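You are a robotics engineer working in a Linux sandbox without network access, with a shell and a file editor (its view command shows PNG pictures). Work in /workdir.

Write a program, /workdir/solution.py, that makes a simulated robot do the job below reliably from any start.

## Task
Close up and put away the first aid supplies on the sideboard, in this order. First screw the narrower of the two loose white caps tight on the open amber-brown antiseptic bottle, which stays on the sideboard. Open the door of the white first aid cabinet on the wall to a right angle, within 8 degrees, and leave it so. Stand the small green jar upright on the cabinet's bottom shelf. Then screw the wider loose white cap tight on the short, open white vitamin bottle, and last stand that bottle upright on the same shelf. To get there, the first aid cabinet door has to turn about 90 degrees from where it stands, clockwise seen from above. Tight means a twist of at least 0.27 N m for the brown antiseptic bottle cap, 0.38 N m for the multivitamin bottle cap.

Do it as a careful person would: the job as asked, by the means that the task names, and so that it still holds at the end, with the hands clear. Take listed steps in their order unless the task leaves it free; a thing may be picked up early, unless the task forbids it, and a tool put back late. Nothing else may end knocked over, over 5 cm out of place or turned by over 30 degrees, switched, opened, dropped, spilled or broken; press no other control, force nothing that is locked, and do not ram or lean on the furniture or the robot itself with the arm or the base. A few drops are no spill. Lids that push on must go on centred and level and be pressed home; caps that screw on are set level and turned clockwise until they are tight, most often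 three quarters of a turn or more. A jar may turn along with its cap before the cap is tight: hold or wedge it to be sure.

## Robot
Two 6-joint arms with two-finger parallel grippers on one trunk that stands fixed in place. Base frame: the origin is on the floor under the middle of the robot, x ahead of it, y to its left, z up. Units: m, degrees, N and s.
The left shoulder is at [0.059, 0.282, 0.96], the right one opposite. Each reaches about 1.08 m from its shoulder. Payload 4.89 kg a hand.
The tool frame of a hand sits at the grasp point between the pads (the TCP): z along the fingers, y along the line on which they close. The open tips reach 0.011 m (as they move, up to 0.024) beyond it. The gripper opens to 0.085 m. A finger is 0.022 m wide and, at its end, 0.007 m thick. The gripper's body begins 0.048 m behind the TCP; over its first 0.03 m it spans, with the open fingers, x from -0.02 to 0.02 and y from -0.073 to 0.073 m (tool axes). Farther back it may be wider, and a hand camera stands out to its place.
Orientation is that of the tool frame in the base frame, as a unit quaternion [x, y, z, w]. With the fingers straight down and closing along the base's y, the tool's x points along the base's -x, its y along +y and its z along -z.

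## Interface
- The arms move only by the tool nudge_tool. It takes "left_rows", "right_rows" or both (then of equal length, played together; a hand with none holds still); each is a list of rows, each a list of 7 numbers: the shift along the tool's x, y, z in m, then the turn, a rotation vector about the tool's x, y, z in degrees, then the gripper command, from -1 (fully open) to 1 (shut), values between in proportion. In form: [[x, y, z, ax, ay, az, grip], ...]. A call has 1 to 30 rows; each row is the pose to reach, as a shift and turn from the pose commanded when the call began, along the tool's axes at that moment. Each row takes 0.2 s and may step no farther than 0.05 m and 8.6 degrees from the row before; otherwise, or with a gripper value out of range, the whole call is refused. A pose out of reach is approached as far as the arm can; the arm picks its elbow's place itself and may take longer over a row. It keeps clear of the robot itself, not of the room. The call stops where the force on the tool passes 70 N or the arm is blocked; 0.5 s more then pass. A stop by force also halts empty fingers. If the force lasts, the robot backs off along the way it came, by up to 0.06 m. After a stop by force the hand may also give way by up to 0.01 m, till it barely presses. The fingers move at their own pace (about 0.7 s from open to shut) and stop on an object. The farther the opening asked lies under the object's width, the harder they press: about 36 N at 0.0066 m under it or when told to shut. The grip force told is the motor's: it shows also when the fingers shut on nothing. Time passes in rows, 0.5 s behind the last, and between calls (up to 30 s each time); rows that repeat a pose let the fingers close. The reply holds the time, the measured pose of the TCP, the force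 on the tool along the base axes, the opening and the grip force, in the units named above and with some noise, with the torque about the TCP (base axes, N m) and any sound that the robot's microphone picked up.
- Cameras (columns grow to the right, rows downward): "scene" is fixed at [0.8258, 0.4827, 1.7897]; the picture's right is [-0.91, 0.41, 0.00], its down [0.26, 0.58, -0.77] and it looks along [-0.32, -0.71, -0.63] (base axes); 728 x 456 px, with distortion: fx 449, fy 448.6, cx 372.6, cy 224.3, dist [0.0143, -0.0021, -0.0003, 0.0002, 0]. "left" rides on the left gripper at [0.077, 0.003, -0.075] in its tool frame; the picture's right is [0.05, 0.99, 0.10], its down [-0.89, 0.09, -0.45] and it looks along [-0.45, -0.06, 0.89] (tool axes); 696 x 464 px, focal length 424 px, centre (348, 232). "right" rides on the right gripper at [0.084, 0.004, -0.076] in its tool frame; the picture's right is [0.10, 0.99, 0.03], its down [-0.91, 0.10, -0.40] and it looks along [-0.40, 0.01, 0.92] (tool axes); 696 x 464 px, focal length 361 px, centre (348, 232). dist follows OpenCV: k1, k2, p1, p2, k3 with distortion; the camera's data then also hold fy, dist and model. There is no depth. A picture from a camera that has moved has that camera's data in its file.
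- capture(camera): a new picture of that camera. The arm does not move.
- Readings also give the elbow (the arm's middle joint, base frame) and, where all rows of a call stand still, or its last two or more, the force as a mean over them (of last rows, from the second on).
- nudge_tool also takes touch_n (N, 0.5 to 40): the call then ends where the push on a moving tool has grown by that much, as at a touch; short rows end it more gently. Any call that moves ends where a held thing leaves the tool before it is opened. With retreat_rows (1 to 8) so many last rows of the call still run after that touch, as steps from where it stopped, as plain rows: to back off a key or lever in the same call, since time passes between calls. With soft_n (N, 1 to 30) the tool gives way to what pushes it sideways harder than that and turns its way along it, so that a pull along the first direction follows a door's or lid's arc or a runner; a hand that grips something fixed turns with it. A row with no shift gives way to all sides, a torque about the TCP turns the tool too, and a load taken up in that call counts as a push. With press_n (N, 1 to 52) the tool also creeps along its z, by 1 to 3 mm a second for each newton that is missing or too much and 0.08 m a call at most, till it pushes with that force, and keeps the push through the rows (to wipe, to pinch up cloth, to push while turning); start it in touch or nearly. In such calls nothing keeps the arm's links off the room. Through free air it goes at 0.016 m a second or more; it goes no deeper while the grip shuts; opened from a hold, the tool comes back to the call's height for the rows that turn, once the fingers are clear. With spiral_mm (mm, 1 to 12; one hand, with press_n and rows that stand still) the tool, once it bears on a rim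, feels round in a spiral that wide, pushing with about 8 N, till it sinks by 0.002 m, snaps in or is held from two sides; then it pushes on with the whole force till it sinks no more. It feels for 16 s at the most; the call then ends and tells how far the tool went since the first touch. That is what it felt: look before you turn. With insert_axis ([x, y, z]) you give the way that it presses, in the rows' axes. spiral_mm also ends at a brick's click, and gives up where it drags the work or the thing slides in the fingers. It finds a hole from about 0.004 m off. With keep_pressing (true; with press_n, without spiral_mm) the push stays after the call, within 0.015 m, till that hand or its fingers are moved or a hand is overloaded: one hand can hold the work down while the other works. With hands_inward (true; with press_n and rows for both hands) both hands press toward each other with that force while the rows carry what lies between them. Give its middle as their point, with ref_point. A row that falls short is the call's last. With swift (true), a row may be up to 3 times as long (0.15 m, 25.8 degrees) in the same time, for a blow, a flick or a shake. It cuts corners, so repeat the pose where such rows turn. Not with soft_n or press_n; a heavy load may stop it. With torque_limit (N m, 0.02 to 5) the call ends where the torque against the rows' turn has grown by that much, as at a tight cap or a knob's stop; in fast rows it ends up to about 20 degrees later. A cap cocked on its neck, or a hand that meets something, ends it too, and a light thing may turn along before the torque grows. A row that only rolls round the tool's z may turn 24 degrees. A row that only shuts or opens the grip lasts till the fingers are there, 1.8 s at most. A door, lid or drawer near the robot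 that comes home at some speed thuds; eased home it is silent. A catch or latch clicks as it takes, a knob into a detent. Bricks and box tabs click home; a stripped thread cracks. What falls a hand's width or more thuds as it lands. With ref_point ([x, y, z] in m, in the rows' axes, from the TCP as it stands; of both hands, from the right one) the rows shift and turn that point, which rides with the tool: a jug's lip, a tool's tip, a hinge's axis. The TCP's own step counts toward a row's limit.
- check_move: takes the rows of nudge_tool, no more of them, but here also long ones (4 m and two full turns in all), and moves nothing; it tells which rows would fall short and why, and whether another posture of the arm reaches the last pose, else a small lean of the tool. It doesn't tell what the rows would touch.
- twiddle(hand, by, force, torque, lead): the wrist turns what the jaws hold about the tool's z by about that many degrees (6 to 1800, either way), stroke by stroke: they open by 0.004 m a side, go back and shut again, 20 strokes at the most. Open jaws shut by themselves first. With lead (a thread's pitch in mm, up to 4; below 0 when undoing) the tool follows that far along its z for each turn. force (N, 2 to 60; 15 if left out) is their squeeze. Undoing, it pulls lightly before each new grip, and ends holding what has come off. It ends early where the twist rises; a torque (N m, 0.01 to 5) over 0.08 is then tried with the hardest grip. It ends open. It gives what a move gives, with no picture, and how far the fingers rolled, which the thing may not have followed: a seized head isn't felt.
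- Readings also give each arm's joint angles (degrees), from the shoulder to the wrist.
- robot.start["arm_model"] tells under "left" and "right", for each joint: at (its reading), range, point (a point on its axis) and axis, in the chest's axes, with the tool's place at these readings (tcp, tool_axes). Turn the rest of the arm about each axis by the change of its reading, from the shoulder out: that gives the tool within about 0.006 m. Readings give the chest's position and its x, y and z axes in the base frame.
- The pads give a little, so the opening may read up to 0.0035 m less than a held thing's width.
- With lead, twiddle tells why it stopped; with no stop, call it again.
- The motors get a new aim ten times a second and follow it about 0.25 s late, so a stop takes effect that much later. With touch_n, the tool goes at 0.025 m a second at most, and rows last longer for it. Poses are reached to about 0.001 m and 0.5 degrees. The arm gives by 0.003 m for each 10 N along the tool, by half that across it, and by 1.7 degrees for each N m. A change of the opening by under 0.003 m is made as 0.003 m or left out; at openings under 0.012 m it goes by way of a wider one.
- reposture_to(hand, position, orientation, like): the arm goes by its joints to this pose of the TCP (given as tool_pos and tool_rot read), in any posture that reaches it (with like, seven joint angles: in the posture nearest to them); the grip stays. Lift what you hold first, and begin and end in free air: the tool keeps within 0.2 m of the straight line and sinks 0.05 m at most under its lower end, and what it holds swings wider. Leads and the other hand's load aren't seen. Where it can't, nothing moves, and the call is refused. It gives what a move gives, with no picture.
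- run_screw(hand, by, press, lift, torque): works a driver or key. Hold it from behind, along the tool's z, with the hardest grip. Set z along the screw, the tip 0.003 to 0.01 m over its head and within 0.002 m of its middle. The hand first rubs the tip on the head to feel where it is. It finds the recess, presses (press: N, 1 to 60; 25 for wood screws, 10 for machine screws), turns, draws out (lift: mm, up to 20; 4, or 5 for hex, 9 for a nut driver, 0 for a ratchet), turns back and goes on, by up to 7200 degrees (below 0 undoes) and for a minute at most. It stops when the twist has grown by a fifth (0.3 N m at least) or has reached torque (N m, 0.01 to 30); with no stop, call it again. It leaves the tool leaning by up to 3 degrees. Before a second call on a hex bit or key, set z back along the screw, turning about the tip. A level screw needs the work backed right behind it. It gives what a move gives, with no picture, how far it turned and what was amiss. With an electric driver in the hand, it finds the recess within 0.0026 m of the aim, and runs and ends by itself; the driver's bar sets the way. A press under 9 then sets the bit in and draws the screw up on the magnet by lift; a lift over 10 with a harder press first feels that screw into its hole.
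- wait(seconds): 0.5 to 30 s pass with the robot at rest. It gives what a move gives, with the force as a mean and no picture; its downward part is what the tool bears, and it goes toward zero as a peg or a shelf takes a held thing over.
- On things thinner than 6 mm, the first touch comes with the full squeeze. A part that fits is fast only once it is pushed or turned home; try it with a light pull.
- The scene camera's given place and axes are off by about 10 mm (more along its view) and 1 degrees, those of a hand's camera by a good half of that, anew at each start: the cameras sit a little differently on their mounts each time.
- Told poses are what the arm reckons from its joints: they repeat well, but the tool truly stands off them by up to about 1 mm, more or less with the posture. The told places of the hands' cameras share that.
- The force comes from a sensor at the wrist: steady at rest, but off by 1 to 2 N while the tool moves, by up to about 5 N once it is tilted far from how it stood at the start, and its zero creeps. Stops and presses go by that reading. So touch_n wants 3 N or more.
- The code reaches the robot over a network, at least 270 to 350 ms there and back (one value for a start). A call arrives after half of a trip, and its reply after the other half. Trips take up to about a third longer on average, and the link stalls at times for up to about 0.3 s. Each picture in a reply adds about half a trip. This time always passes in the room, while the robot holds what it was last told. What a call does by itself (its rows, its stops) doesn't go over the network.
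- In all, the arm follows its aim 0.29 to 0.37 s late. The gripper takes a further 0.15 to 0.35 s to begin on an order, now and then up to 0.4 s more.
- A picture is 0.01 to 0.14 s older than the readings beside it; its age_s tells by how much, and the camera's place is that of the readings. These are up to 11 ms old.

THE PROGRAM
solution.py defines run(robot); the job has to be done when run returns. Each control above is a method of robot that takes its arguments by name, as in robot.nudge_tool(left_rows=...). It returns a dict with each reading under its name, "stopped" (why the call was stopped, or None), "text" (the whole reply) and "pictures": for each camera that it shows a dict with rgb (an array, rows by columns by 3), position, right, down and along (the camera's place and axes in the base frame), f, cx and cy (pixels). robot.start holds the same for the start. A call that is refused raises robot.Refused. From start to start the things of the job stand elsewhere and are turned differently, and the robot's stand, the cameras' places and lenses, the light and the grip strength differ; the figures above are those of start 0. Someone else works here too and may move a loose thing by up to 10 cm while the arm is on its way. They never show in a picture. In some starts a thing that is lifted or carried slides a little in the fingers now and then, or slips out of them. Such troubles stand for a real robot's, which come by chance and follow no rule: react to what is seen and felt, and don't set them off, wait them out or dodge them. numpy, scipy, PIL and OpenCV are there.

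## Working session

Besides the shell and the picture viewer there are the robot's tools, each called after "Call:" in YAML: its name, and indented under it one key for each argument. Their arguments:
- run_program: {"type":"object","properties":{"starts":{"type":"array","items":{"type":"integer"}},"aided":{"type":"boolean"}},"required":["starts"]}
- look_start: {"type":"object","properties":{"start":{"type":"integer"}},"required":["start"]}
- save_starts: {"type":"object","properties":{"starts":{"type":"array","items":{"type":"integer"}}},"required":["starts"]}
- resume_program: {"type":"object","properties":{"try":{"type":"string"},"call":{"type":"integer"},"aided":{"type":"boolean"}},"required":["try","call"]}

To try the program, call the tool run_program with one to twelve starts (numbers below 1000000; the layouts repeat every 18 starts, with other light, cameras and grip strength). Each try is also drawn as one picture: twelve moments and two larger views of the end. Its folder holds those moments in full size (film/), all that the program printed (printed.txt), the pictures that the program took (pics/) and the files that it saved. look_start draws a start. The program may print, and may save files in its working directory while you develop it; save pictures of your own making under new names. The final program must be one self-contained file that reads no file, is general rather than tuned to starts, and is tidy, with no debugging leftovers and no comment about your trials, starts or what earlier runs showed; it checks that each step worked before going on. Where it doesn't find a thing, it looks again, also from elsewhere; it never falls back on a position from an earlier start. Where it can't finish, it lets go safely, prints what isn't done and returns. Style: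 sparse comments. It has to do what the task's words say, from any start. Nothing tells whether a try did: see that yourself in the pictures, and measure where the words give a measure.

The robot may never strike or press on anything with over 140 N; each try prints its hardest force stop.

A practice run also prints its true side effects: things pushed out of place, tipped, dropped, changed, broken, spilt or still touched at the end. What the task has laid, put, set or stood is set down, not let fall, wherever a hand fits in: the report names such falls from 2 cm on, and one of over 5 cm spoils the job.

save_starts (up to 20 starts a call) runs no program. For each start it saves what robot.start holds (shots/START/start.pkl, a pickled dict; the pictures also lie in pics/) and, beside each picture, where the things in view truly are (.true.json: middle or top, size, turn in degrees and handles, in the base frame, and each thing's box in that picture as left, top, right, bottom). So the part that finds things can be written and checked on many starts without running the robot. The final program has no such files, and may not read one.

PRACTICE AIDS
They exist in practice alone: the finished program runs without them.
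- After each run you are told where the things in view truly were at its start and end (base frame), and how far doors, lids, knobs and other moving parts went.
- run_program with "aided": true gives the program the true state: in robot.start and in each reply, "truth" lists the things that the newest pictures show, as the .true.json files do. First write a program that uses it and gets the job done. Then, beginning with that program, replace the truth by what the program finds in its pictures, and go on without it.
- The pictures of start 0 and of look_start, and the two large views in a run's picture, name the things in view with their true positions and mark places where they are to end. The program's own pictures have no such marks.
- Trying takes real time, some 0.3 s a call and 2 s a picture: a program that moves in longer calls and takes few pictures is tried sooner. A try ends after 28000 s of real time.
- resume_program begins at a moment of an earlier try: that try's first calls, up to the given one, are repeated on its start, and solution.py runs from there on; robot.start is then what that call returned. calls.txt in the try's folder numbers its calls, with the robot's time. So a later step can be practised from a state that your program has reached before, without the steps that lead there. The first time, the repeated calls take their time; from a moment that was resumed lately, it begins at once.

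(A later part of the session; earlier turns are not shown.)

View /workdir/view/a.png

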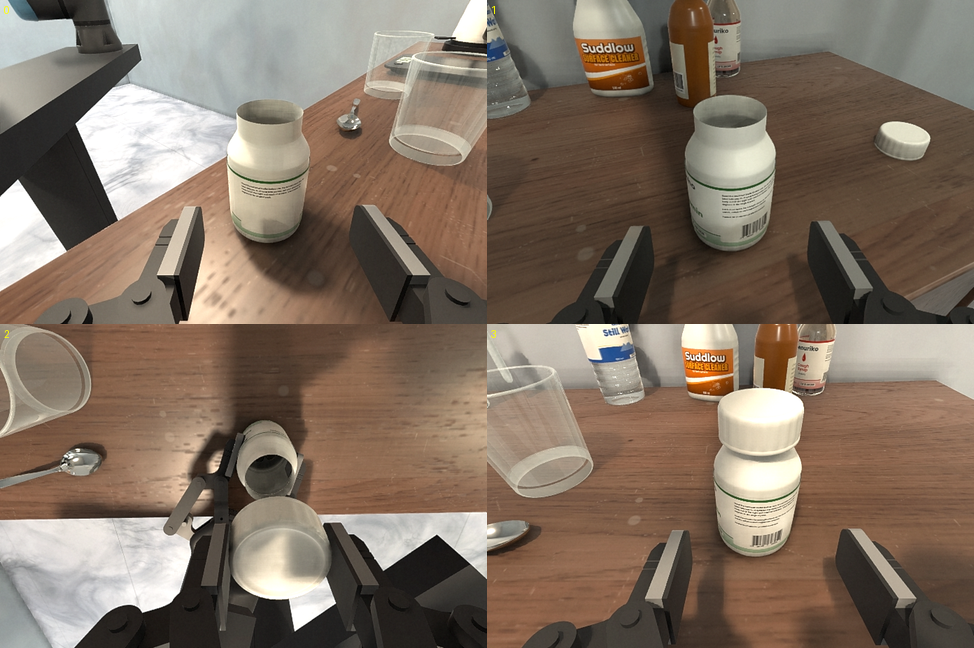

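```bash
cd /workdir && wc -l src/*.py && cat src/p4_plans.py
```

```text
   504 src/p1_geometry.py
   313 src/p2_pictures.py
   159 src/p3_things.py
   439 src/p4_plans.py
   231 src/p5_motion.py
   398 src/p6_job.py
  2044 total


# ---------------------------------------------------------------- planning

POSTURES = {(1, 1): 0, (-1, 1): 0.1, (1, -1): 1, (-1, -1): 1}
YAWS = np.arange(-180, 180, 10) * DEG
STANDOFF, LIFT, EXTRA_MOVE, DOOR_TARGET = 0.07, 0.01, 2.5, 91 * DEG

# Ways to take each thing: (pitch of the hand in degrees, camera above or below, height, cost).
CAP_GRIPS = ((90, -1, 0.0025, 0), (80, -1, 0.0044, 0.4), (70, -1, 0.0062, 0.9), (55, -1, 0.0086, 2.0),
             (80, 1, 0.0044, 0.5), (70, 1, 0.0062, 1.0), (55, 1, 0.0086, 2.1))
BROWN_GRIPS = ((3, 1, 0.06, 0), (12, 1, 0.048, 0), (10, 1, 0.075, 0.3), (24, 1, 0.045, 0.2), (30, 1, 0.072, 0.5),
               (28, -1, 0.058, 0), (22, -1, 0.075, 0.2), (35, -1, 0.072, 0.2))
VITAMIN_GRIPS = ((8, 1, 0.05, 0), (15, 1, 0.04, 0), (25, 1, 0.045, 0.3), (28, -1, 0.051, 0.1),
                 (36, -1, 0.038, 0.1), (24, -1, 0.057, 0.4))
JAR_GRIPS = ((21, 1, 0.027, 0), (30, 1, 0.022, 0), (37, -1, 0.025, 0.1), (48, -1, 0.022, 0), (60, 1, 0.024, 0.2),
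             (80, -1, 0.024, 0.2), (29, -1, 0.023, 0.3))
GRIPS = {BROWN: BROWN_GRIPS, BROWN_THREAD.closed: BROWN_GRIPS, NARROW_CAP: CAP_GRIPS, JAR: JAR_GRIPS,
         VITAMIN: VITAMIN_GRIPS, VITAMIN_THREAD.closed: (*VITAMIN_GRIPS, (15, 1, 0.09, 3)), WIDE_CAP: CAP_GRIPS}


@dataclass(frozen=True, eq=False)
class Grip:
    """How a hand holds a thing. A state is the thing's foot and the hand's heading: x, y, z, yaw."""
    arm: Arm
    posture: tuple
    shape: Shape
    local: np.ndarray
    radius: float
    cost: float
    fallen: bool = False

    @property
    def opening(self):
        return round(2 * self.shape.radius + 0.014, 3)

    @cached_property
    def load(self):
        levels = np.linspace(0.006, self.shape.height - 0.003, int(self.shape.height / 0.03) + 2)
        centres = np.vstack([circle(self.shape.radius - 0.005, z, 8) for z in levels])
        return np.column_stack([apply(np.linalg.inv(self.local), centres), np.full(len(centres), 0.007)])

    def pose(self, states, back=0.0):
        local = self.shape.fallen @ self.local if self.fallen else self.local
        return yaw_pose(states[..., 3], states[..., :3]) @ local @ make_pose(place=-vector(0, 0, back))

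    def joints(self, states, back=0.0):
        return self.arm.inverse(self.pose(states, back), self.posture)

    def state(self, pose, near):
        held = pose @ np.linalg.inv(self.local)
        return np.append(held[:3, 3], near[3] + wrapped(np.arctan2(held[1, 0], held[0, 0]) - near[3]))


@dataclass(frozen=True)
class Move:
    """A thing is taken at `start`, carried along `path` and lowered to `goal`.

    Where it arrives in another posture, the joints of `change` replace the first leg of the path.
    """
    grip: Grip
    start: np.ndarray
    path: list
    goal: np.ndarray
    arrival: Grip = None
    change: list = None

    def legs(self, start):
        lift = ([start, self.path[0]], self.grip.joints)
        if self.change is None:
            return [lift, (self.path[:], self.grip.joints)]
        return [lift, (self.change, np.asarray), (self.path[1:], self.arrival.joints)]

    def undone(self, shape):
        return Move(replace(self.grip, shape=shape), self.goal, self.path[::-1], self.start)


@dataclass(frozen=True)
class Swing:
    """A hand moves the door by its knob or pushes its inside. A state is door angle and slant."""
    arm: Arm
    posture: tuple
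    hinge: np.ndarray
    pushes: bool
    roll: int

    def pose(self, states, back=0.0):
        angle, slant = states[..., 0], states[..., 1]
        if self.pushes:
            touch = vector(DOOR_THICKNESS + 0.011 * np.abs(np.sin(slant)) + 0.4 * back, 0.04 - DOOR_WIDTH, 0.06)
            at, behind = yaw_pose(slant + np.pi, touch), tip_reach(0) + 0.3 * back
        else:
            at, behind = yaw_pose(slant, KNOB), 0.01 + back
        hand = make_pose(np.column_stack([self.roll * LEFT, self.roll * UP, AHEAD]), vector(-behind, 0, 0))
        return yaw_pose(-angle, self.hinge) @ at @ hand

    def joints(self, states, back=0.0):
        return self.arm.inverse(self.pose(states, back), self.posture)

    @property
    def opening(self):
        return NARROW if self.pushes else 0.05


@lru_cache(None)
def grips_of(shape, arm):
    grips = []
    for posture, (pitch, camera, height, cost) in itertools.product(POSTURES, GRIPS[shape]):
        z = vector(np.cos(pitch * DEG), 0, -np.sin(pitch * DEG))
        x = camera * np.cross(z, LEFT)
        depth = tip_reach(2 * shape.radius) if GRIPS[shape] is CAP_GRIPS else 0.007
        local = make_pose(np.column_stack([x, np.cross(z, x), z]), height * UP - depth * z)
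        radius = shape.radius_at(height + np.array([-0.006, 0])).max()
        grips.append(Grip(arm, posture, shape, local, radius, cost + POSTURES[posture]))
    return grips


def grips_for(shape, arms):
    return [grip for arm in arms for grip in grips_of(shape, arm)]


def headings(feet, yaws=YAWS):
    feet = np.reshape(feet, (-1, 3))
    return np.column_stack([np.repeat(feet, len(yaws), 0), np.tile(yaws, len(feet))])


def raised(states, by):
    return states + (0, 0, by, 0)


def way_in(goals, lift=LIFT):
    """States that lead from outside the cabinet to just over the goals."""
    inward = vector(np.cos(goals[..., 3]), np.sin(goals[..., 3]), 0) @ np.eye(3, 4)
    return np.linspace(raised(goals, lift) - 0.09 * inward, raised(goals, lift), 5)


def wrapped(angle):
    return (angle + np.pi) % (2 * np.pi) - np.pi


def strain(gaps, joints):
    """Cost of poses that are close to something or to a singularity; infinite where not free."""
    cost = (3 * ramp(gaps, 0.02, 0.003) ** 2 + ramp(np.abs(joints[..., 4]), 25 * DEG, 12 * DEG)
            + ramp(joints[..., 2], 30 * DEG, 14 * DEG)
            + ramp(np.minimum(joints - JOINT_LOW, JOINT_HIGH - joints) - JOINT_RESERVE, 5 * DEG, 0).max(-1))
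    return np.where(gaps > 0.003, cost, np.inf)


def run_strain(space, joints, door=None):
    """Strain of short runs of poses, which lie along the first axis."""
    gaps = np.where(np.abs(np.diff(joints, axis=0)).max((0, -1)) < 0.6, 1.0, -1.0)
    for row in joints:
        gaps = np.minimum(gaps, space.clearance(np.where(gaps[..., None] > 0.003, row, np.nan), door))
    return strain(gaps, joints).max(0)


def pairs(grip, starts, taking, goals, leaving, turn=None):
    """For each goal the cheapest start, with that turn between them if one is given: (cost, grip, start, goal)."""
    best, usable = np.argsort(taking)[:min(np.isfinite(taking).sum(), 300)], np.isfinite(leaving)
    if not len(best):
        return []
    starts, goals = starts[best], goals[usable]
    sweep = cdist(grip.joints(goals), grip.joints(starts), "chebyshev")
    total = (grip.cost + leaving[usable, None] + taking[best] + np.where(sweep < 2.4, 0.4 * sweep, np.inf)
             + 2 * cdist(goals[:, :3], starts[:, :3]))
    if turn is not None:
        total[np.abs(wrapped(goals[:, 3:] - starts[:, 3] - turn)) > 6 * DEG] = np.inf
    starts = starts[total.argmin(1)]
    goals = np.column_stack([goals[:, :3], starts[:, 3] + wrapped(goals[:, 3] - starts[:, 3])])
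    return [(cost, grip, start, goal) for cost, start, goal in zip(total.min(1), starts, goals) if cost < np.inf]


class Planner:
    """Works out how to do each step in a given room, with idle arms at rest.

    A plan is a list of shifts on the sideboard that prepare the step, and a list of the step's own moves.
    """

    def __init__(self, arms, room):
        self.arms, self.room = arms, room
        self.ease, self.shifts = lru_cache(self.ease), lru_cache(self.shifts)

    def within(self, room):
        return Planner(self.arms, room)

    def after(self, *moves):
        things = {**self.room.things, **{move.grip.shape: move.goal[:3] for move in moves}}
        return self.within(replace(self.room, things=things))

    def space(self, arm, width, room=None, beside=None, **options):
        other = self.arms[arm is self.arms[0]]
        return Space(arm, room or self.room, width, beside or other.balls(other.rest, tool_balls(NARROW)), **options)

    def access(self, grip, states, beside=None):
        """Strain of bringing the open hand round a thing, or of drawing it back."""
        space = self.space(grip.arm, grip.opening, self.room.without(grip.shape), beside, low=True)
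        return run_strain(space, grip.joints(states, np.linspace(0, STANDOFF, 4)[:, None]))

    def carrying(self, grip, beside=None):
        return self.space(grip.arm, 2 * grip.shape.radius, self.room.without(grip.shape), beside,
                          load=grip.load, low=True)

    def reachable(self, hand, state, room=None, beside=None):
        space = self.space(hand.arm, hand.opening, room, beside)
        return joint_path(space, hand.arm.rest, hand.joints(state, STANDOFF), quick=True) is not None

    def lifted(self, grip, state, height, beside=None):
        """The state straight above another, as near to that height as there is room."""
        states = state + np.outer(np.linspace(LIFT, np.clip(height, LIFT, 0.1), 19), np.eye(4)[2])
        gaps = self.carrying(grip, beside).clearance(grip.joints(states))
        free = np.logical_and.accumulate(gaps > min(gaps[0] - 0.001, 0.014))
        return states[-1 if free.all() else max(free.sum() - 3, 0)]

    def route(self, grip, start, goal, ending=None, beside=None):
        """A move that lifts the thing no higher than it must; else None."""
        if np.allclose(start, goal):
            return Move(grip, start, [], goal) if self.reachable(grip, goal, self.room.with_thing(grip.shape, goal[:3])) else None
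        ending = ending or [raised(goal, LIFT)]
        lifted, last = self.lifted(grip, start, ending[0][2], beside), ending[0]
        for extra in (0, 0.04, 0.16):
            low = np.minimum.reduce([lifted, last, (0.04 - TABLE_DEPTH, 0.04, 1, 9)]) - (0, 0, 0, 0.9)
            high = np.maximum.reduce([lifted, last, (-0.1, 0.5, 0, -9)]) + (0, 0, extra, 0.9)
            search = Search(self.carrying(grip, beside), low, high, (1, 1, 1, 0.3), grip.joints)
            if path := search.path(lifted, last, (0.016, 0.007), 120):
                free = all(self.reachable(grip, end, self.room.with_thing(grip.shape, end[:3]), beside)
                           for end in (start, goal))
                return Move(grip, start, path + ending[1:], goal) if free else None
        return None

    def reposturing(self, grip, start, goal, ending, arrival):
        """A move for a closed thing, during which it tilts or the arm changes its posture; else None."""
        lifted = self.lifted(grip, start, ending[0][2])
        change = joint_path(replace(self.carrying(grip), low=False), grip.joints(lifted), arrival.joints(ending[0]))
        if change and self.reachable(grip, start, self.room.with_thing(grip.shape, start[:3])):
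            return Move(grip, start, [lifted] + ending, goal, arrival, change)
        return None

    def ease(self, shape):
        """States of a thing where it stands and at all free spots, and their strain for each grip."""
        feet = grid(np.arange(0.012 + shape.radius - TABLE_DEPTH, -0.15, 0.025), np.arange(0.04, 0.58, 0.03), [0])
        gaps = self.room.without(shape).loose_distance(feet[:, None] + vector(0, 0, [0.005, 0.05, 0.1]))
        states = headings(np.vstack([self.room.where(shape), feet[gaps.min(1) > shape.radius + 0.015]]))
        brink = 1.2 * ramp(np.minimum(states[:, 0] + TABLE_DEPTH, states[:, 1]) - shape.radius, 0.06, 0.01)
        return states, {grip: self.access(grip, states) + brink for grip in grips_for(shape, self.arms)}

    def shifts(self, shape):
        """For each free spot, the ways to bring a thing there."""
        (states, ease), ways = self.ease(shape), {}
        for grip, costs in ease.items():
            for option in pairs(grip, states[:len(YAWS)], costs[:len(YAWS)], states, costs):
                ways.setdefault(tuple(option[3][:3]), []).append(option)
        return ways

    def takings(self, shape, mover):
        """As `ease`, but with what it costs the planner `mover` to shift the thing to each spot first."""
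        states, ease = self.ease(shape)
        extra = [min((option[0] for option in mover.shifts(shape).get(tuple(foot), [])), default=np.inf)
                 for foot in states[len(YAWS)::len(YAWS), :3]]
        extra = np.repeat(np.append(0, np.add(extra, EXTRA_MOVE)), len(YAWS))
        return states, {grip: costs + extra for grip, costs in ease.items()}

    def shift(self, shape, foot, turn=None):
        """A list of the move, if one is needed, that brings a thing to a place; None if none can."""
        if np.array_equal(foot, self.room.things[shape]):
            return []
        starts, goals, options = headings(self.room.things[shape]), headings(foot), []
        for grip in grips_for(shape, self.arms):
            taking, leaving = self.access(grip, starts), self.access(grip, goals)
            options += cheapest(pairs(grip, starts, taking, goals, leaving, turn), 1)
        move = first(self.route(*option[1:]) for option in cheapest(options, 4))
        return move and [move]

    def returning(self, shape, trail):
        """The plan to bring a thing to the first within reach of these places, each with its turn."""
        moves = first(self.shift(shape, earlier[:3], earlier[3]) for earlier in trail)
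        return moves and ([], moves)

    def righting(self, shape, start):
        """The plan to stand a fallen thing up again."""
        (goals, ease), options = self.ease(shape), []
        for (grip, _), (arrival, leaving) in itertools.product(ease.items(), repeat=2):
            if grip.arm is arrival.arm and np.array_equal(grip.local, arrival.local):
                grip = replace(grip, fallen=True)
                sweep = np.abs(arrival.joints(goals) - grip.joints(start)).max(1)
                costs = self.access(grip, start[None]) + leaving + np.nan_to_num(sweep) + POSTURES[grip.posture]
                options.append((costs.min() + (grip.posture != arrival.posture), grip, goals[costs.argmin()], arrival))
        move = first(self.reposturing(grip, start, goal, [self.lifted(arrival, goal, 0.08), raised(goal, LIFT)], arrival)
                     for _, grip, goal, arrival in cheapest(options, 12))
        return move and ([], [move])

    def shelf_ease(self, shape):
        """States of a thing on the bottom shelf, and for each grip the strain of putting it there."""
        places = grid(shape.radius + np.array([0.031, 0.04]), np.arange(-0.32, -0.05, 0.0075), [SHELF_TOP])
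        goals, ease = headings(self.room.hinge + places, np.arange(-54, 55, 6) * DEG), {}
        for grip in grips_for(shape, self.arms):
            release = self.access(grip, raised(goals, 0.002))
            joints = np.where(np.isfinite(release)[:, None], grip.joints(way_in(goals)), np.nan)
            ease[grip] = (release + run_strain(self.carrying(grip), joints)) / 2
        return goals, ease

    def entry(self, grip, goal):
        """The way into the cabinet, as high as there is room, in case the thing hangs low in the fingers."""
        lifts = np.linspace(LIFT, 0.024, 5)
        ways = np.stack([way_in(goal, lift) for lift in lifts], 1)
        return list(ways[[0, -1], np.argmin(run_strain(self.carrying(grip), grip.joints(ways)) - 150 * lifts)])

    def shelving(self, shape, later=None, mover=None):
        """The plan to stand a thing on the bottom shelf, leaving a good place for a later one."""
        mover, options, crowding = mover or self, [], 0
        (starts, takings), (goals, ease) = self.takings(shape, mover), self.shelf_ease(shape)
        if later:
            others, costs = self.shelf_ease(later)
            costs = np.min([grip.cost + strains for grip, strains in costs.items()], 0)
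            apart = np.abs(goals[:, 1:2] - others[:, 1])
            crowding = np.minimum((costs + np.interp(apart, (0, 0.075, 0.09), (50, 2, 0))).min(1), 50)
        for (arrival, leaving), variety in itertools.product(ease.items(), (0, 1, 1, 2)):
            leaving, spice = leaving + crowding, variety * (1 + 3 * RANDOM.random(len(starts)))
            options += cheapest(pairs(arrival, starts, takings[arrival] + spice, goals, leaving), 1)
            for grip, taking in takings.items():
                if grip.arm is arrival.arm and np.array_equal(grip.local, arrival.local):
                    options.append((3 * EXTRA_MOVE + grip.cost + (taking + spice).min() + leaving.min(),
                                    grip, starts[(taking + spice).argmin()], goals[leaving.argmin()], arrival))
        for _, grip, start, goal, *arrival in cheapest(options, 16):
            ending = self.entry(*arrival or [grip], goal)
            move = (self.reposturing if arrival else self.route)(grip, start, goal, ending, *arrival)
            if move and (shifts := mover.shift(shape, start[:3])) is not None:
                return shifts, [move]
        return None

    def staging(self, shape, later):
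        """The plan for the shelf with its shifts made now, before the open door is in their way."""
        return self.within(replace(self.room, door=DOOR_TARGET)).shelving(shape, later, self)

    def turning(self, thread, grip, foot, beside):
        """The best clockwise stroke round a bottle's axis: (cost, grip, start, end)."""
        states = headings(foot + thread.seat * UP)
        joints = grip.joints(states + np.outer([-0.003, 0, 0], np.eye(4)[2])[:, None], [[0], [0.03], [STANDOFF]])
        room = self.room.without(thread.cap)
        costs = run_strain(self.space(grip.arm, grip.opening, room, beside), joints)
        steady = np.abs(joints[0] - np.roll(joints[0], -1, 0)).max(-1) < 0.6
        ahead = np.maximum.accumulate([np.roll(np.where(steady, costs, np.inf), k) for k in range(14)])
        totals = (ahead + 18 / np.arange(0.01, 14)[:, None])[3:]
        steps, best = np.unravel_index(totals.argmin(), totals.shape)
        end = states[best] - (0, 0, 0, (steps + 3) * (YAWS[1] - YAWS[0]))
        return totals.min() + 2 * grip.cost, grip, states[best], end

    def capping(self, thread):
        """The plan to bring a bottle where both hands have room, to fetch its cap if loose, and to turn it."""
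        capped = thread.closed in self.room.things
        bottle = thread.closed if capped else thread.bottle
        states, takings = self.takings(bottle, self)
        holds = [option for options in self.shifts(bottle).values() for option in options]
        for grip, costs in takings.items():
            holds += [(cost + grip.cost, grip, state, state) for cost, state in zip(costs, states) if cost < np.inf]
        bare, feet = self.within(self.room.without(bottle)), states[::len(YAWS), :3]
        lying = None if capped else headings(self.room.where(thread.cap))
        over, fetchers, screwers, headroom = headings(feet + thread.seat * UP, YAWS[::4]), {}, {}, {}
        for holder, screwer in (self.arms, self.arms[::-1]):
            grips = grips_of(thread.cap, screwer)
            fetchers[holder] = [grip for grip in grips if not capped and np.isfinite(bare.access(grip, lying)).any()]
            costs = np.array([3 * grip.cost + bare.access(grip, over).reshape(len(feet), -1).min(1) for grip in grips])
            for foot, cost in zip(feet, costs.T):
                screwers[holder, tuple(foot)] = [grips[k] for k in np.argsort(cost)[:8] if cost[k] < np.inf]
                headroom[holder, tuple(foot)] = cost.min() if capped or fetchers[holder] else np.inf
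        holds = [(cost + headroom[grip.arm, tuple(goal[:3])] - 0.4 * RANDOM.gumbel(), cost, grip, start, goal)
                 for cost, grip, start, goal in holds]
        found = []
        for _, cost, hold, start, goal in cheapest(holds, 400):
            beside = hold.arm.balls(hold.joints(goal), tool_balls(2 * bottle.radius))
            turns = cheapest([bare.turning(thread, grip, goal[:3], beside) for grip in screwers[hold.arm, tuple(goal[:3])]], 1)
            held, seats = self.within(self.room.with_thing(bottle, goal[:3])), headings(goal[:3] + thread.seat * UP)
            fetches = [(0,)] if capped and turns else []
            for grip in fetchers[hold.arm] if turns else []:
                if np.isfinite(taking := held.access(grip, lying, beside)).any():
                    fetches += pairs(grip, lying, taking, seats, bare.access(grip, seats, beside))
            for fetch in cheapest(fetches, 1):
                found.append((cost + fetch[0] + turns[0][0], (hold, start, goal), fetch[1:], turns[0][1:], beside))
            if len(found) > 40:
                break
        return first(self.capping_moves(*option[1:]) for option in cheapest(found, 12))

    def capping_moves(self, hold, fetch, turn, beside):
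        moves, (screw, begin, end) = [self.route(*hold)], turn
        if fetch and all(moves):
            grip, take, seat = fetch
            hover = grip.state(grip.pose(seat, STANDOFF), seat)
            moves.append(self.after(*moves).route(grip, take, seat, [hover], beside))
        if not all(moves) or not self.after(*moves).reachable(screw, begin, None, beside):
            return None
        shifts = self.shift(moves[0].grip.shape, moves[0].start[:3])
        return None if shifts is None else (shifts, moves + [Move(screw, begin, [], end)])

    def swings(self, start, end):
        """Ways to turn the door from one angle towards another: (cost, swing, states)."""
        angles = np.linspace(start, end, int(abs(end - start) / (5 * DEG)) + 2)
        slants = np.arange(-70, 71, 7) * DEG
        states, options = grid(angles, slants).reshape(len(angles), -1, 2), []
        for arm, posture, pushes, roll in itertools.product(self.arms, POSTURES, (False, end > start > 0.3), (1, -1)):
            swing = Swing(arm, posture, self.room.hinge, pushes, roll)
            space, joints = self.space(arm, swing.opening), swing.joints(states)
            door = angles[:, None] + 2 * DEG * pushes
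            along = (strain(space.clearance(joints, door), joints) + slants ** 2) / len(angles)
            if not np.isfinite(along[0]).any():
                continue
            ends = run_strain(space, swing.joints(states, np.linspace(0, STANDOFF, 4)[:, None, None]), door) / 3
            costs, paths = POSTURES[posture] + pushes + ends[0] + slants ** 2, states[0][:, None]
            for k in range(1, len(angles)):
                change = np.abs(slants[:, None] - slants)
                smooth = (np.abs(joints[k][:, None] - joints[k - 1]).max(-1) < 0.4) & (change < 8 * DEG)
                totals = np.where(smooth, costs + 0.5 * change, np.inf)
                costs = totals.min(1) + along[k]
                paths = np.concatenate([paths[totals.argmin(1)], states[k][:, None]], 1)
                best = np.argmin(costs + ends[k])
                options.append((costs[best] + ends[k, best], swing, paths[best]))
        return cheapest(options, len(options))

    def opening(self, target):
        """The next swing of the door: all the way, or to where another swing can finish."""
        def usable(swing, states):
            return all(self.reachable(swing, state, replace(self.room, door=state[0])) for state in states[[0, -1]])

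        @lru_cache(None)
        def finish(angle):
            whole = [option for option in self.swings(angle, target) if option[2][-1, 0] == target]
            return first(option for option in whole[:4] if usable(*option[1:])) or (np.inf,)

        if finish(self.room.door)[1:]:
            return finish(self.room.door)[1:]
        parts = [(cost + finish(states[-1, 0])[0], swing, states) for cost, swing, states
                 in self.swings(self.room.door, target) if len(states) % 2 and states[-1, 0] < target - 0.2]
        return first(option[1:] for option in cheapest(parts, 6) if usable(*option[1:]))


def cheapest(options, count):
    return sorted((option for option in options if option[0] < np.inf), key=lambda option: option[0])[:count]


def first(results):
    return next(filter(None, results), None)
```

```bash
cd /workdir && cat src/p1_geometry.py
```

```text
"""Cap two bottles, open the wall cabinet and stand the supplies on its bottom shelf.

All work is done in a room frame found from the pictures: origin at the back right corner of the
sideboard's top, x into the wall, y to the left, z up. Units are metres and radians. A pose is a
4 x 4 matrix, and most helpers take whole batches of poses or points.
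"""
import itertools
from contextlib import contextmanager, suppress
from dataclasses import dataclass, field, replace
from functools import cached_property, lru_cache

import cv2
import numpy as np
from scipy import ndimage
from scipy.optimize import least_squares
from scipy.spatial.distance import cdist
from scipy.spatial.transform import Rotation

DEG = np.pi / 180
AHEAD, LEFT, UP = np.eye(3)
RANDOM = np.random.default_rng(0)

TABLE_DEPTH, TABLE_LENGTH, USUAL_TABLE_HEIGHT = 0.418, 1.4, 0.8

# Cabinet sizes; places are counted from the lower end of the hinge.
DOOR_WIDTH, DOOR_HEIGHT, DOOR_THICKNESS, CABINET_DEPTH = 0.358, 0.456, 0.016, 0.147
KNOB, KNOB_RADIUS = np.array([-0.0255, -0.3128, 0.1825]), 0.016
LETTERING = np.array([0.0, -0.159, 0.329])
PANEL, SHELF_TOP, SHELF_ROOM = 0.012, 0.010, 0.138

UPPER_ARM, FOREARM, WRIST_SIDE, WRIST_LINK, TOOL_LENGTH = 0.425, 0.392, 0.134, 0.1, 0.242
JOINT_LOW = np.array([-170, -95, 2, -66, -170, -175]) * DEG
JOINT_HIGH = np.array([170, 112, 164, 273, 170, 175]) * DEG
JOINT_RESERVE = np.array([1.5, 2, 12, 2, 26, 6]) * DEG
OPEN, NARROW = 0.085, 0.014
GUARD = 0.026  # the controller keeps this far from the other arm's links


class Trouble(Exception):
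    """A step did not work out; it may work after a new look."""


class NoWay(Trouble):
    """No free way was found; the arm stands clear."""


@dataclass(frozen=True)
class Shape:
    """A round thing; its visible outline is given as (radius, height) from the foot upwards."""
    name: str
    radius: float
    height: float
    outline: tuple
    colour: str = "white"
    coloured_from: float = 0.0
    fallen_tilt: float = 90 * DEG

    def radius_at(self, z):
        radii, heights = zip(*self.outline)
        return np.interp(z, heights, radii, left=0, right=0)

    @cached_property
    def fallen(self):
        """Its pose when it lies across the origin with its top towards x."""
        return small_pose([0, 0, self.radius, 0, self.fallen_tilt, 0]) @ make_pose(place=-0.45 * self.height * UP)


@dataclass(frozen=True)
class Thread:
    """A cap for a bottle: the height at which it starts to bite and the twist that it needs."""
    cap: Shape
    bottle: Shape
    seat: float
    twist: float

    @cached_property
    def closed(self):
        home = self.seat - 1.1 * PITCH
        outline = [ring for ring in self.bottle.outline if ring[1] < home] + [(self.bottle.radius_at(home), home - 0.0002)]
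        outline += [(radius, home + z) for radius, z in self.cap.outline]
        return replace(self.bottle, height=home + self.cap.height, outline=tuple(outline))


BROWN = Shape("antiseptic bottle", 0.025, 0.132,
              ((0.022, 0), (0.0253, 0.005), (0.0252, 0.085), (0.0228, 0.099), (0.0172, 0.108),
               (0.011, 0.1165), (0.0108, 0.132)), "amber", 0.075)
VITAMIN = Shape("vitamin bottle", 0.026, 0.096,
                ((0.0233, 0), (0.0265, 0.005), (0.0266, 0.06), (0.024, 0.069), (0.0192, 0.078),
                 (0.0192, 0.088)), "pale")
JAR = Shape("green jar", 0.0215, 0.054,
            ((0.0188, 0), (0.0212, 0.0035), (0.021, 0.024), (0.016, 0.036), (0.018, 0.04),
             (0.0176, 0.0535)), "green", fallen_tilt=96 * DEG)
NARROW_CAP = Shape("narrow cap", 0.015, 0.016, ((0.015, 0), (0.0152, 0.016)))
WIDE_CAP = Shape("wide cap", 0.022, 0.018, ((0.022, 0), (0.0215, 0.016), (0.0205, 0.018)))
BROWN_THREAD, VITAMIN_THREAD = Thread(NARROW_CAP, BROWN, 0.123, 0.27), Thread(WIDE_CAP, VITAMIN, 0.0845, 0.38)
PITCH = 0.003


# ---------------------------------------------------------------- geometry

def unit(v):
    return v / np.maximum(np.linalg.norm(v, axis=-1, keepdims=True), 1e-12)


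def vector(x, y, z):
    return np.stack(np.broadcast_arrays(x, y, z), -1).astype(float)


def make_pose(rotation=np.eye(3), place=np.zeros(3)):
    pose = np.zeros(np.broadcast_shapes(np.shape(rotation)[:-2], np.shape(place)[:-1]) + (4, 4))
    pose[..., :3, :3], pose[..., :3, 3], pose[..., 3, 3] = rotation, place, 1
    return pose


def yaw_pose(yaw, place=np.zeros(3)):
    c, s = np.cos(yaw), np.sin(yaw)
    return make_pose(np.stack([vector(c, s, 0), vector(-s, c, 0), vector(0 * c, 0, 1)], -1), place)


def small_pose(twist):
    return make_pose(Rotation.from_rotvec(twist[3:]).as_matrix(), twist[:3])


def shifted(pose, by):
    return make_pose(pose[..., :3, :3], pose[..., :3, 3] + by)


def apply(pose, points):
    return np.einsum("...ij,...j->...i", pose[..., :3, :3], points) + pose[..., :3, 3]


def grid(*axes):
    return np.stack(np.meshgrid(*axes, indexing="ij"), -1).reshape(-1, len(axes))


def circle(radius, height, count):
    turn = np.arange(count) * 2 * np.pi / count
    return vector(radius * np.cos(turn), radius * np.sin(turn), height)


def box_distance(points, low, high):
    over = [np.maximum(low[k] - points[..., k], points[..., k] - high[k]) for k in range(3)]
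    outside = np.sqrt(sum(np.maximum(o, 0) ** 2 for o in over))
    return outside + np.minimum(np.maximum.reduce(over), 0)


def post_distance(points, foot, radius, height):
    out = np.hypot(points[..., 0] - foot[0], points[..., 1] - foot[1]) - radius
    over = np.abs(points[..., 2] - foot[2] - height / 2) - height / 2
    return np.hypot(np.maximum(out, 0), np.maximum(over, 0)) + np.minimum(np.maximum(out, over), 0)


# ---------------------------------------------------------------- arm model

def tip_reach(width):
    """How far the fingertips stand beyond the TCP at this opening."""
    return np.sqrt(0.0572 ** 2 - (width / 2 - 0.005) ** 2) - 0.033


def hand_balls(width):
    """Balls (x, y, z, radius) in the tool frame that cover the gripper and its camera."""
    tip, half = tip_reach(width), width / 2
    balls = [(0, 0, z, 0.04) for z in (-0.2, -0.17, -0.14, -0.115)]
    balls += [(0.08, 0, -0.099, 0.02), (0.052, 0, -0.113, 0.012), (0, 0, -0.076, 0.028)]
    for s in (-1, 1):
        knuckle = np.array([0, s * (half + 0.019), tip - 0.05, 0.015])
        root = np.array([0, s * 0.056, 2 * tip - 0.11, 0.016])
        balls += [*np.linspace(knuckle, root, 3), (0, s * 0.022, -0.078, 0.026),
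                  (0, s * (half + 0.009), tip - 0.044, 0.014),
                  (0, s * (half / 2 + 0.011), tip / 2 - 0.062, 0.02)]
        balls += [(-0.043, s * 0.007, z, 0.0125) for z in (-0.094, -0.112)]
        for x in (-1, 1):
            balls += [(x * 0.008, s * (half + 0.004), tip - 0.0035, 0.004),
                      (x * 0.005, s * (half + 0.007), tip - 0.013, 0.0075),
                      (x * 0.005, s * (half + 0.007), tip - 0.027, 0.0075)]
    return np.array(balls)


# Balls over the links: (share of the upper arm, of the forearm, inward, along the wrist, radius).
UPPER_BALLS = ([(0, 0, 0, 0, 0.078), (0, 0, 0.07, 0, 0.066), (0, 0, 0.145, 0, 0.074), (1, 0, 0.176, 0, 0.066),
                (1, 0, 0.13, 0, 0.068), (1, 0, 0.08, 0, 0.064), (1, 0, 0.03, 0, 0.058)]
               + [(t, 0, 0.138, 0, 0.056) for t in np.linspace(0.13, 0.87, 8)])
FOREARM_BALLS = [(1, t, 0.007, 0, 0.042) for t in np.linspace(0.03, 0.9, 11)]
WRIST_BALLS = [(1, 1, -0.012, 0, 0.048), (1, 1, 0.035, 0, 0.045), (1, 1, 0.085, 0, 0.045),
               (1, 1, WRIST_SIDE, -0.016, 0.049), (1, 1, WRIST_SIDE, 0.025, 0.045),
               (1, 1, WRIST_SIDE, 0.062, 0.045)]
LINK_BALLS = np.array(UPPER_BALLS + FOREARM_BALLS + WRIST_BALLS)
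WRIST_END_BALLS = np.array([(0, 0, -0.258, 0.049), (0, 0, -0.228, 0.044)])


@lru_cache(64)
def tool_balls(width):
    return np.vstack([WRIST_END_BALLS, hand_balls(width)])


class Arm:
    """Kinematics and last known state of one arm."""

    def __init__(self, name, base):
        self.name, self.side = name, 1 if name == "left" else -1
        self.base_on_robot = self.base = make_pose(place=base)
        self.joints = self.pose = self.aim = self.force = self.torque = self.rest = None
        self.width = self.opening = OPEN

    def plane(self, q1):
        """Forward and outward directions of the plane in which the arm bends."""
        heading = np.arctan2(self.base[1, 0], self.base[0, 0]) - self.side * q1
        c, s = np.cos(heading), np.sin(heading)
        return vector(c, s, 0), self.side * vector(-s, c, 0)

    def chain(self, joints):
        forward, outward = self.plane(joints[..., 0])
        _, q2, q3, q4, q5, q6 = np.moveaxis(joints, -1, 0)[..., None]
        upper = UPPER_ARM * (np.sin(q2) * forward + np.cos(q2) * UP)
        fore = FOREARM * (np.sin(q2 + q3) * forward + np.cos(q2 + q3) * UP)
        dip = q2 + q3 - q4
        wrist = np.cos(dip) * forward - np.sin(dip) * UP
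        z = -np.cos(q5) * outward - np.sin(q5) * (np.sin(dip) * forward + np.cos(dip) * UP)
        x = -wrist * np.cos(q6) + self.side * np.cross(z, wrist) * np.sin(q6)
        tcp = (self.base[:3, 3] + upper + fore - WRIST_SIDE * outward + WRIST_LINK * wrist
               + TOOL_LENGTH * z)
        links = np.stack([upper, fore, -outward, wrist], -2)
        return links, make_pose(np.stack([x, np.cross(z, x), z], -1), tcp)

    def forward(self, joints):
        return self.chain(joints)[1]

    def inverse(self, pose, posture):
        """Joints for a posture (signs of wrist and shoulder); NaN where out of reach."""
        flip, shoulder = posture
        z = pose[..., :3, 2]
        centre = pose[..., :3, 3] - TOOL_LENGTH * z - self.base[:3, 3]
        local = centre @ self.base[:3, :3]
        with np.errstate(invalid="ignore"):
            skew = np.arcsin(WRIST_SIDE / np.hypot(local[..., 0], local[..., 1]))
            q1 = (-self.side * np.arctan2(local[..., 1], local[..., 0])
                  - np.where(shoulder > 0, skew, np.pi - skew))
            forward, outward = self.plane(q1)
            q5 = flip * np.arccos(np.clip(-np.sum(z * outward, -1), -1, 1))
            dip = np.arctan2(-flip * np.sum(z * forward, -1), -flip * z[..., 2])
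            out = np.sum(centre * forward, -1) - WRIST_LINK * np.cos(dip)
            high = centre[..., 2] + WRIST_LINK * np.sin(dip)
            q3 = np.arccos((out ** 2 + high ** 2 - UPPER_ARM ** 2 - FOREARM ** 2)
                           / (2 * UPPER_ARM * FOREARM))
        q2 = np.arctan2(out, high) - np.arctan2(FOREARM * np.sin(q3),
                                                UPPER_ARM + FOREARM * np.cos(q3))
        wrist = np.cos(dip)[..., None] * forward - np.sin(dip)[..., None] * UP
        x = pose[..., :3, 0]
        q6 = np.arctan2(self.side * np.sum(np.cross(z, wrist) * x, -1), -np.sum(wrist * x, -1))
        middle = (JOINT_LOW + JOINT_HIGH) / 2
        joints = np.stack([q1, q2, q3, q2 + q3 - dip, q5, q6], -1)
        joints = (joints - middle + np.pi) % (2 * np.pi) - np.pi + middle
        usable = within_limits(joints) & (np.abs(posture_measures(joints)) > 1).all(-1)
        return np.where(usable[..., None], joints, np.nan)

    def balls(self, joints, on_tool):
        """Centres and radii of the balls over the links, then of those on the tool."""
        links, tool = self.chain(joints)
        moved = on_tool[:, :3] @ np.swapaxes(tool[..., :3, :3], -1, -2) + tool[..., None, :3, 3]
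        centres = np.concatenate([self.base[:3, 3] + LINK_BALLS[:, :4] @ links, moved], -2)
        return centres, np.concatenate([LINK_BALLS[:, 4], on_tool[:, 3]])


def within_limits(joints):
    return ((joints > JOINT_LOW + JOINT_RESERVE) & (joints < JOINT_HIGH - JOINT_RESERVE)).all(-1)


def posture_measures(joints):
    """Signed distances from the wrist and shoulder singularities; under 1 is too near."""
    _, q2, q3, q4, q5, _ = np.moveaxis(joints, -1, 0)
    out = UPPER_ARM * np.sin(q2) + FOREARM * np.sin(q2 + q3) + WRIST_LINK * np.cos(q2 + q3 - q4)
    return np.stack([q5 / (12 * DEG), out / 0.06], -1)


def posture_of(joints):
    return tuple(np.sign(posture_measures(joints)))


# ---------------------------------------------------------------- room model

CELL = 0.004
FIELD_CORNER = np.array([-0.5, -0.08, 0.0])
FIELD_CELLS = (126, 251, 76)
TALLEST_CLUTTER = 0.24


def distance_field(filled):
    return (ndimage.distance_transform_edt(~filled).astype(np.float32) - 0.5) * CELL


@dataclass(frozen=True)
class Room:
    """What is known of the surroundings. Whatever has not been seen yet counts as blocked."""
    robot: np.ndarray
    hinge: np.ndarray = None
    door: float = 0.0
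    clutter: np.ndarray = None
    things: dict = field(default_factory=dict)
    shelf_boxes: tuple = ()

    def where(self, shape):
        if shape not in self.things:
            raise Trouble(f"the {shape.name} is not to be seen")
        return self.things[shape]

    def without(self, *shapes):
        return replace(self, things={s: p for s, p in self.things.items() if s not in shapes})

    def with_thing(self, shape, foot):
        return replace(self, things={**self.things, shape: np.asarray(foot, float)})

    @cached_property
    def boxes(self):
        seen_to = 0 if self.clutter is None else FIELD_CORNER[1] + CELL * FIELD_CELLS[1] - 0.06
        boxes = [((0, -9, -9), (9, 9, 9)),
                 ((-TABLE_DEPTH - 0.025, 0, -9), (0, TABLE_LENGTH, -0.06)),
                 ((-TABLE_DEPTH, seen_to, 0), (0, TABLE_LENGTH, TALLEST_CLUTTER))]
        if self.hinge is None:
            return boxes + [((-0.2, -9, TALLEST_CLUTTER), (0, 9, 9))]
        front, wide, high = DOOR_THICKNESS, DOOR_WIDTH + 0.002, DOOR_HEIGHT + 0.002
        carcass = [((front, -wide, -0.002), (1, 0.002, SHELF_TOP)),
                   ((front, -wide, SHELF_TOP + SHELF_ROOM), (1, 0.002, high)),
                   ((front, -wide, 0), (1, PANEL - wide, high)),
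                   ((front, -2 * PANEL, 0), (1, 0.002, high)), *self.shelf_boxes]
        return boxes + [(self.hinge + low, self.hinge + top) for low, top in carcass]

    def door_distance(self, points, angle, knob=True):
        local = apply(yaw_pose(angle), points - self.hinge)
        gap = box_distance(local, (0, -DOOR_WIDTH, 0), (DOOR_THICKNESS, 0, DOOR_HEIGHT))
        return np.minimum(gap, np.linalg.norm(local - KNOB, axis=-1) - 0.018) if knob else gap

    def door_balls(self):
        centres = grid([DOOR_THICKNESS / 2], np.linspace(0.01 - DOOR_WIDTH, 0, 16), np.linspace(0.01, 0.25, 11))
        return apply(yaw_pose(-self.door, self.hinge), centres), np.full(len(centres), 0.018)

    def loose_distance(self, points):
        gaps = [post_distance(points, foot, shape.radius, shape.height + 0.004)
                for shape, foot in self.things.items()]
        if self.clutter is not None:
            index = (points - FIELD_CORNER) / CELL
            inside = np.clip(index, 0, np.array(FIELD_CELLS) - 1)
            near = self.clutter[tuple(np.moveaxis(np.rint(inside).astype(int), -1, 0))]
            gaps.append(near + 0.7 * CELL * np.abs(index - inside).max(-1))
        return np.minimum.reduce(gaps + [np.ones(points.shape[:-1])])

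    def fixed_distance(self, points):
        return np.minimum.reduce([box_distance(points, *box) for box in self.boxes])

    def trunk_distance(self, points):
        local = apply(np.linalg.inv(self.robot), points)
        return np.minimum.reduce([box_distance(local, (-0.15, -0.57, 0), (0.15, 0.57, 0.8)),
                                  post_distance(local, (-0.1, 0, 0.8), 0.04, 0.75),
                                  box_distance(local, (-0.13, -0.11, 1.45), (0.05, 0.11, 1.64))])


@dataclass(frozen=True)
class Space:
    """The room as one arm meets it. `low` is for hands whose grip keeps them off the sideboard."""
    arm: Arm
    room: Room
    width: float
    other: tuple
    load: np.ndarray = None
    low: bool = False

    def clearance(self, joints, door=None):
        """Least gap for each row of joints, -1 for NaN. With door angles, the knob is held."""
        gaps = np.full(joints.shape[:-1], -1.0)
        valid = np.isfinite(joints).all(-1)
        angles = np.broadcast_to(self.room.door if door is None else door, valid.shape)[valid]
        joints = joints[valid]
        parts = [self.gaps(joints[k:k + 400], angles[k:k + 400, None], door is None)
                 for k in range(0, len(joints), 400)]
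        gaps[valid] = np.concatenate(parts or [[]])
        return gaps

    def gaps(self, joints, door, knob):
        own = tool_balls(self.width)
        on_tool = own if self.load is None else np.vstack([own, self.load])
        centres, radii = self.arm.balls(joints, on_tool)
        gap = box_distance(centres, (-TABLE_DEPTH, 0, -9), (0, TABLE_LENGTH, 0))
        if self.low:
            lowest = np.full(len(on_tool), 0.003)
            lowest[:len(own)] = np.where(own[:, 2] > -0.02, 0.003, own[:, 3] + 0.002)
            gap[:, len(LINK_BALLS):] += gap[:, len(LINK_BALLS):] > lowest
        gap = np.minimum.reduce([gap, self.room.fixed_distance(centres), self.room.loose_distance(centres),
                                 self.room.trunk_distance(centres) - 0.006])
        if self.room.hinge is not None:
            gap = np.minimum(gap, self.room.door_distance(centres, door, knob))
        gap[:, :len(LINK_BALLS)] -= 0.005
        if self.other is not None:
            near = box_distance(centres, self.other[0].min(0), self.other[0].max(0)) < 0.14 + radii
            hands = (np.nonzero(near)[1] >= len(LINK_BALLS))[:, None]
            apart = cdist(centres[near], self.other[0]) - self.other[1]
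            apart[:, len(LINK_BALLS):] += GUARD * hands
            gap[near] = np.minimum(gap[near], apart.min(-1) - GUARD - 0.002)
        least = (gap - radii).min(-1)
        upper, fore = len(UPPER_BALLS), len(UPPER_BALLS) + len(FOREARM_BALLS)
        for a, b in ((slice(upper), slice(fore, None)), (slice(upper, fore), slice(len(LINK_BALLS) + 2, None))):
            square = ((centres[:, a] ** 2).sum(-1)[:, :, None] + (centres[:, b] ** 2).sum(-1)[:, None]
                      - 2 * centres[:, a] @ np.swapaxes(centres[:, b], 1, 2))
            apart = np.sqrt(np.abs(square)) - radii[a, None] - radii[b]
            least = np.minimum(least, 2 * (apart.min((1, 2)) - 0.02))
        return least


# ---------------------------------------------------------------- path search

class Search:
    """Two-tree random search through any set of coordinates that can be turned into joints."""

    def __init__(self, space, low, high, scale, to_joints=np.asarray):
        self.space, self.to_joints = space, to_joints
        self.low, self.high, self.scale = np.array(low), np.array(high), np.array(scale)
        self.margin, self.ends, self.crossings = 0.0, [], None

    def length(self, path):
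        return np.linalg.norm(np.diff(path, axis=0) * self.scale, axis=1).sum()

    def advance(self, a, b):
        """The farthest free state on the way from a to b, and whether that is b."""
        states = np.linspace(a, b, int(self.length([a, b]) / max(self.margin, 0.008)) + 3)
        joints = self.to_joints(states)
        margin = np.full(len(states), self.margin)
        for end, gap in self.ends:
            away = np.linalg.norm((states - end) * self.scale, axis=1)
            margin = np.minimum(margin, gap - 0.001 + 0.1 * np.maximum(away - 0.02, 0))
        step = np.abs(np.diff(joints, axis=0)).max(-1)
        measures = posture_measures(joints)
        singular = np.abs(measures[1:]) < 1
        # A singularity is crossed only where the goal asks for it, and briskly.
        brisk = self.crossings & (np.abs(np.diff(measures, axis=0)) > 3 * step[:, None])
        free = (self.space.clearance(joints[1:]) >= margin[1:]) & (step < 0.3) & (brisk | ~singular).all(-1)
        stops = np.flatnonzero(np.logical_and.accumulate(free) & ~singular.any(-1)) + 1
        if len(stops) and stops[-1] == len(step):
            return b, True
        return states[stops[-2]] if len(stops) > 1 else a, False

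    def grow(self, start, goal, tries):
        trees = [([start], [None]), ([goal], [None])]
        for turn in range(tries):
            target, tips = RANDOM.uniform(self.low, self.high), []
            for states, parents in (trees[turn % 2], trees[1 - turn % 2]):
                near = np.argmin(np.linalg.norm((np.array(states) - target) * self.scale, axis=1))
                if not tips:
                    moved = RANDOM.random(len(start)) < RANDOM.choice([0.5, 1])
                    target = states[near] + (target - states[near]) * moved * RANDOM.uniform(0.2, 0.8)
                target, arrived = self.advance(states[near], target)
                if self.length([states[near], target]) < 0.005 and not (arrived and tips):
                    break
                states.append(target)
                parents.append(near)
                tips.append(arrived)
            if tips[1:] == [True]:
                return branch(*trees[0])[::-1] + branch(*trees[1])[1:]
        return None

    def shorten(self, path):
        for _ in range(60):
            if len(path) < 3:
                break
            i, j = sorted(RANDOM.choice(len(path) - 1, 2, replace=False))
            a = path[i] + (path[i + 1] - path[i]) * RANDOM.random()
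            b = path[j] + (path[j + 1] - path[j]) * RANDOM.random()
            if (self.length([a, b]) < 0.95 * self.length([a, *path[i + 1:j + 1], b])
                    and (np.abs(posture_measures(self.to_joints(a))) > 1).all() and self.advance(a, b)[1]):
                path = path[:i + 1] + [a, b] + path[j + 1:]
        short, i = [path[0]], 0
        while i < len(path) - 1:
            i = next((j for j in range(len(path) - 1, i + 1, -1) if self.advance(path[i], path[j])[1]), i + 1)
            short.append(path[i])
        return short

    def path(self, start, goal, margins, tries=400, choice=3):
        """Corner states of a free path that keeps the first of the margins it can; else None."""
        ends = self.to_joints(np.array([start, goal]))
        gaps, measures = self.space.clearance(ends), posture_measures(ends)
        if gaps[0] < -0.02 or gaps[1] < -0.002:
            return None
        self.ends = list(zip((start, goal), gaps))
        self.crossings = measures[0] * np.sign(measures[1]) < 1
        for self.margin in margins:
            if self.advance(start, goal)[1]:
                return [start, goal]
            found = []
            while len(found) < choice and (path := self.grow(start, goal, tries)):
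                found.append(self.shorten(path))
            if found:
                return min(found, key=self.length)
        return None


def branch(states, parents):
    path, k = [], len(states) - 1
    while k is not None:
        path.append(states[k])
        k = parents[k]
    return path


def joint_path(space, start, goal, quick=False):
    search = Search(space, JOINT_LOW + JOINT_RESERVE, JOINT_HIGH - JOINT_RESERVE,
                    (0.7, 0.7, 0.5, 0.28, 0.26, 0.1))
    return search.path(start, goal, (0.014,), 300, 1) if quick else search.path(start, goal, (0.035, 0.027, 0.02, 0.012, 0.01))
```

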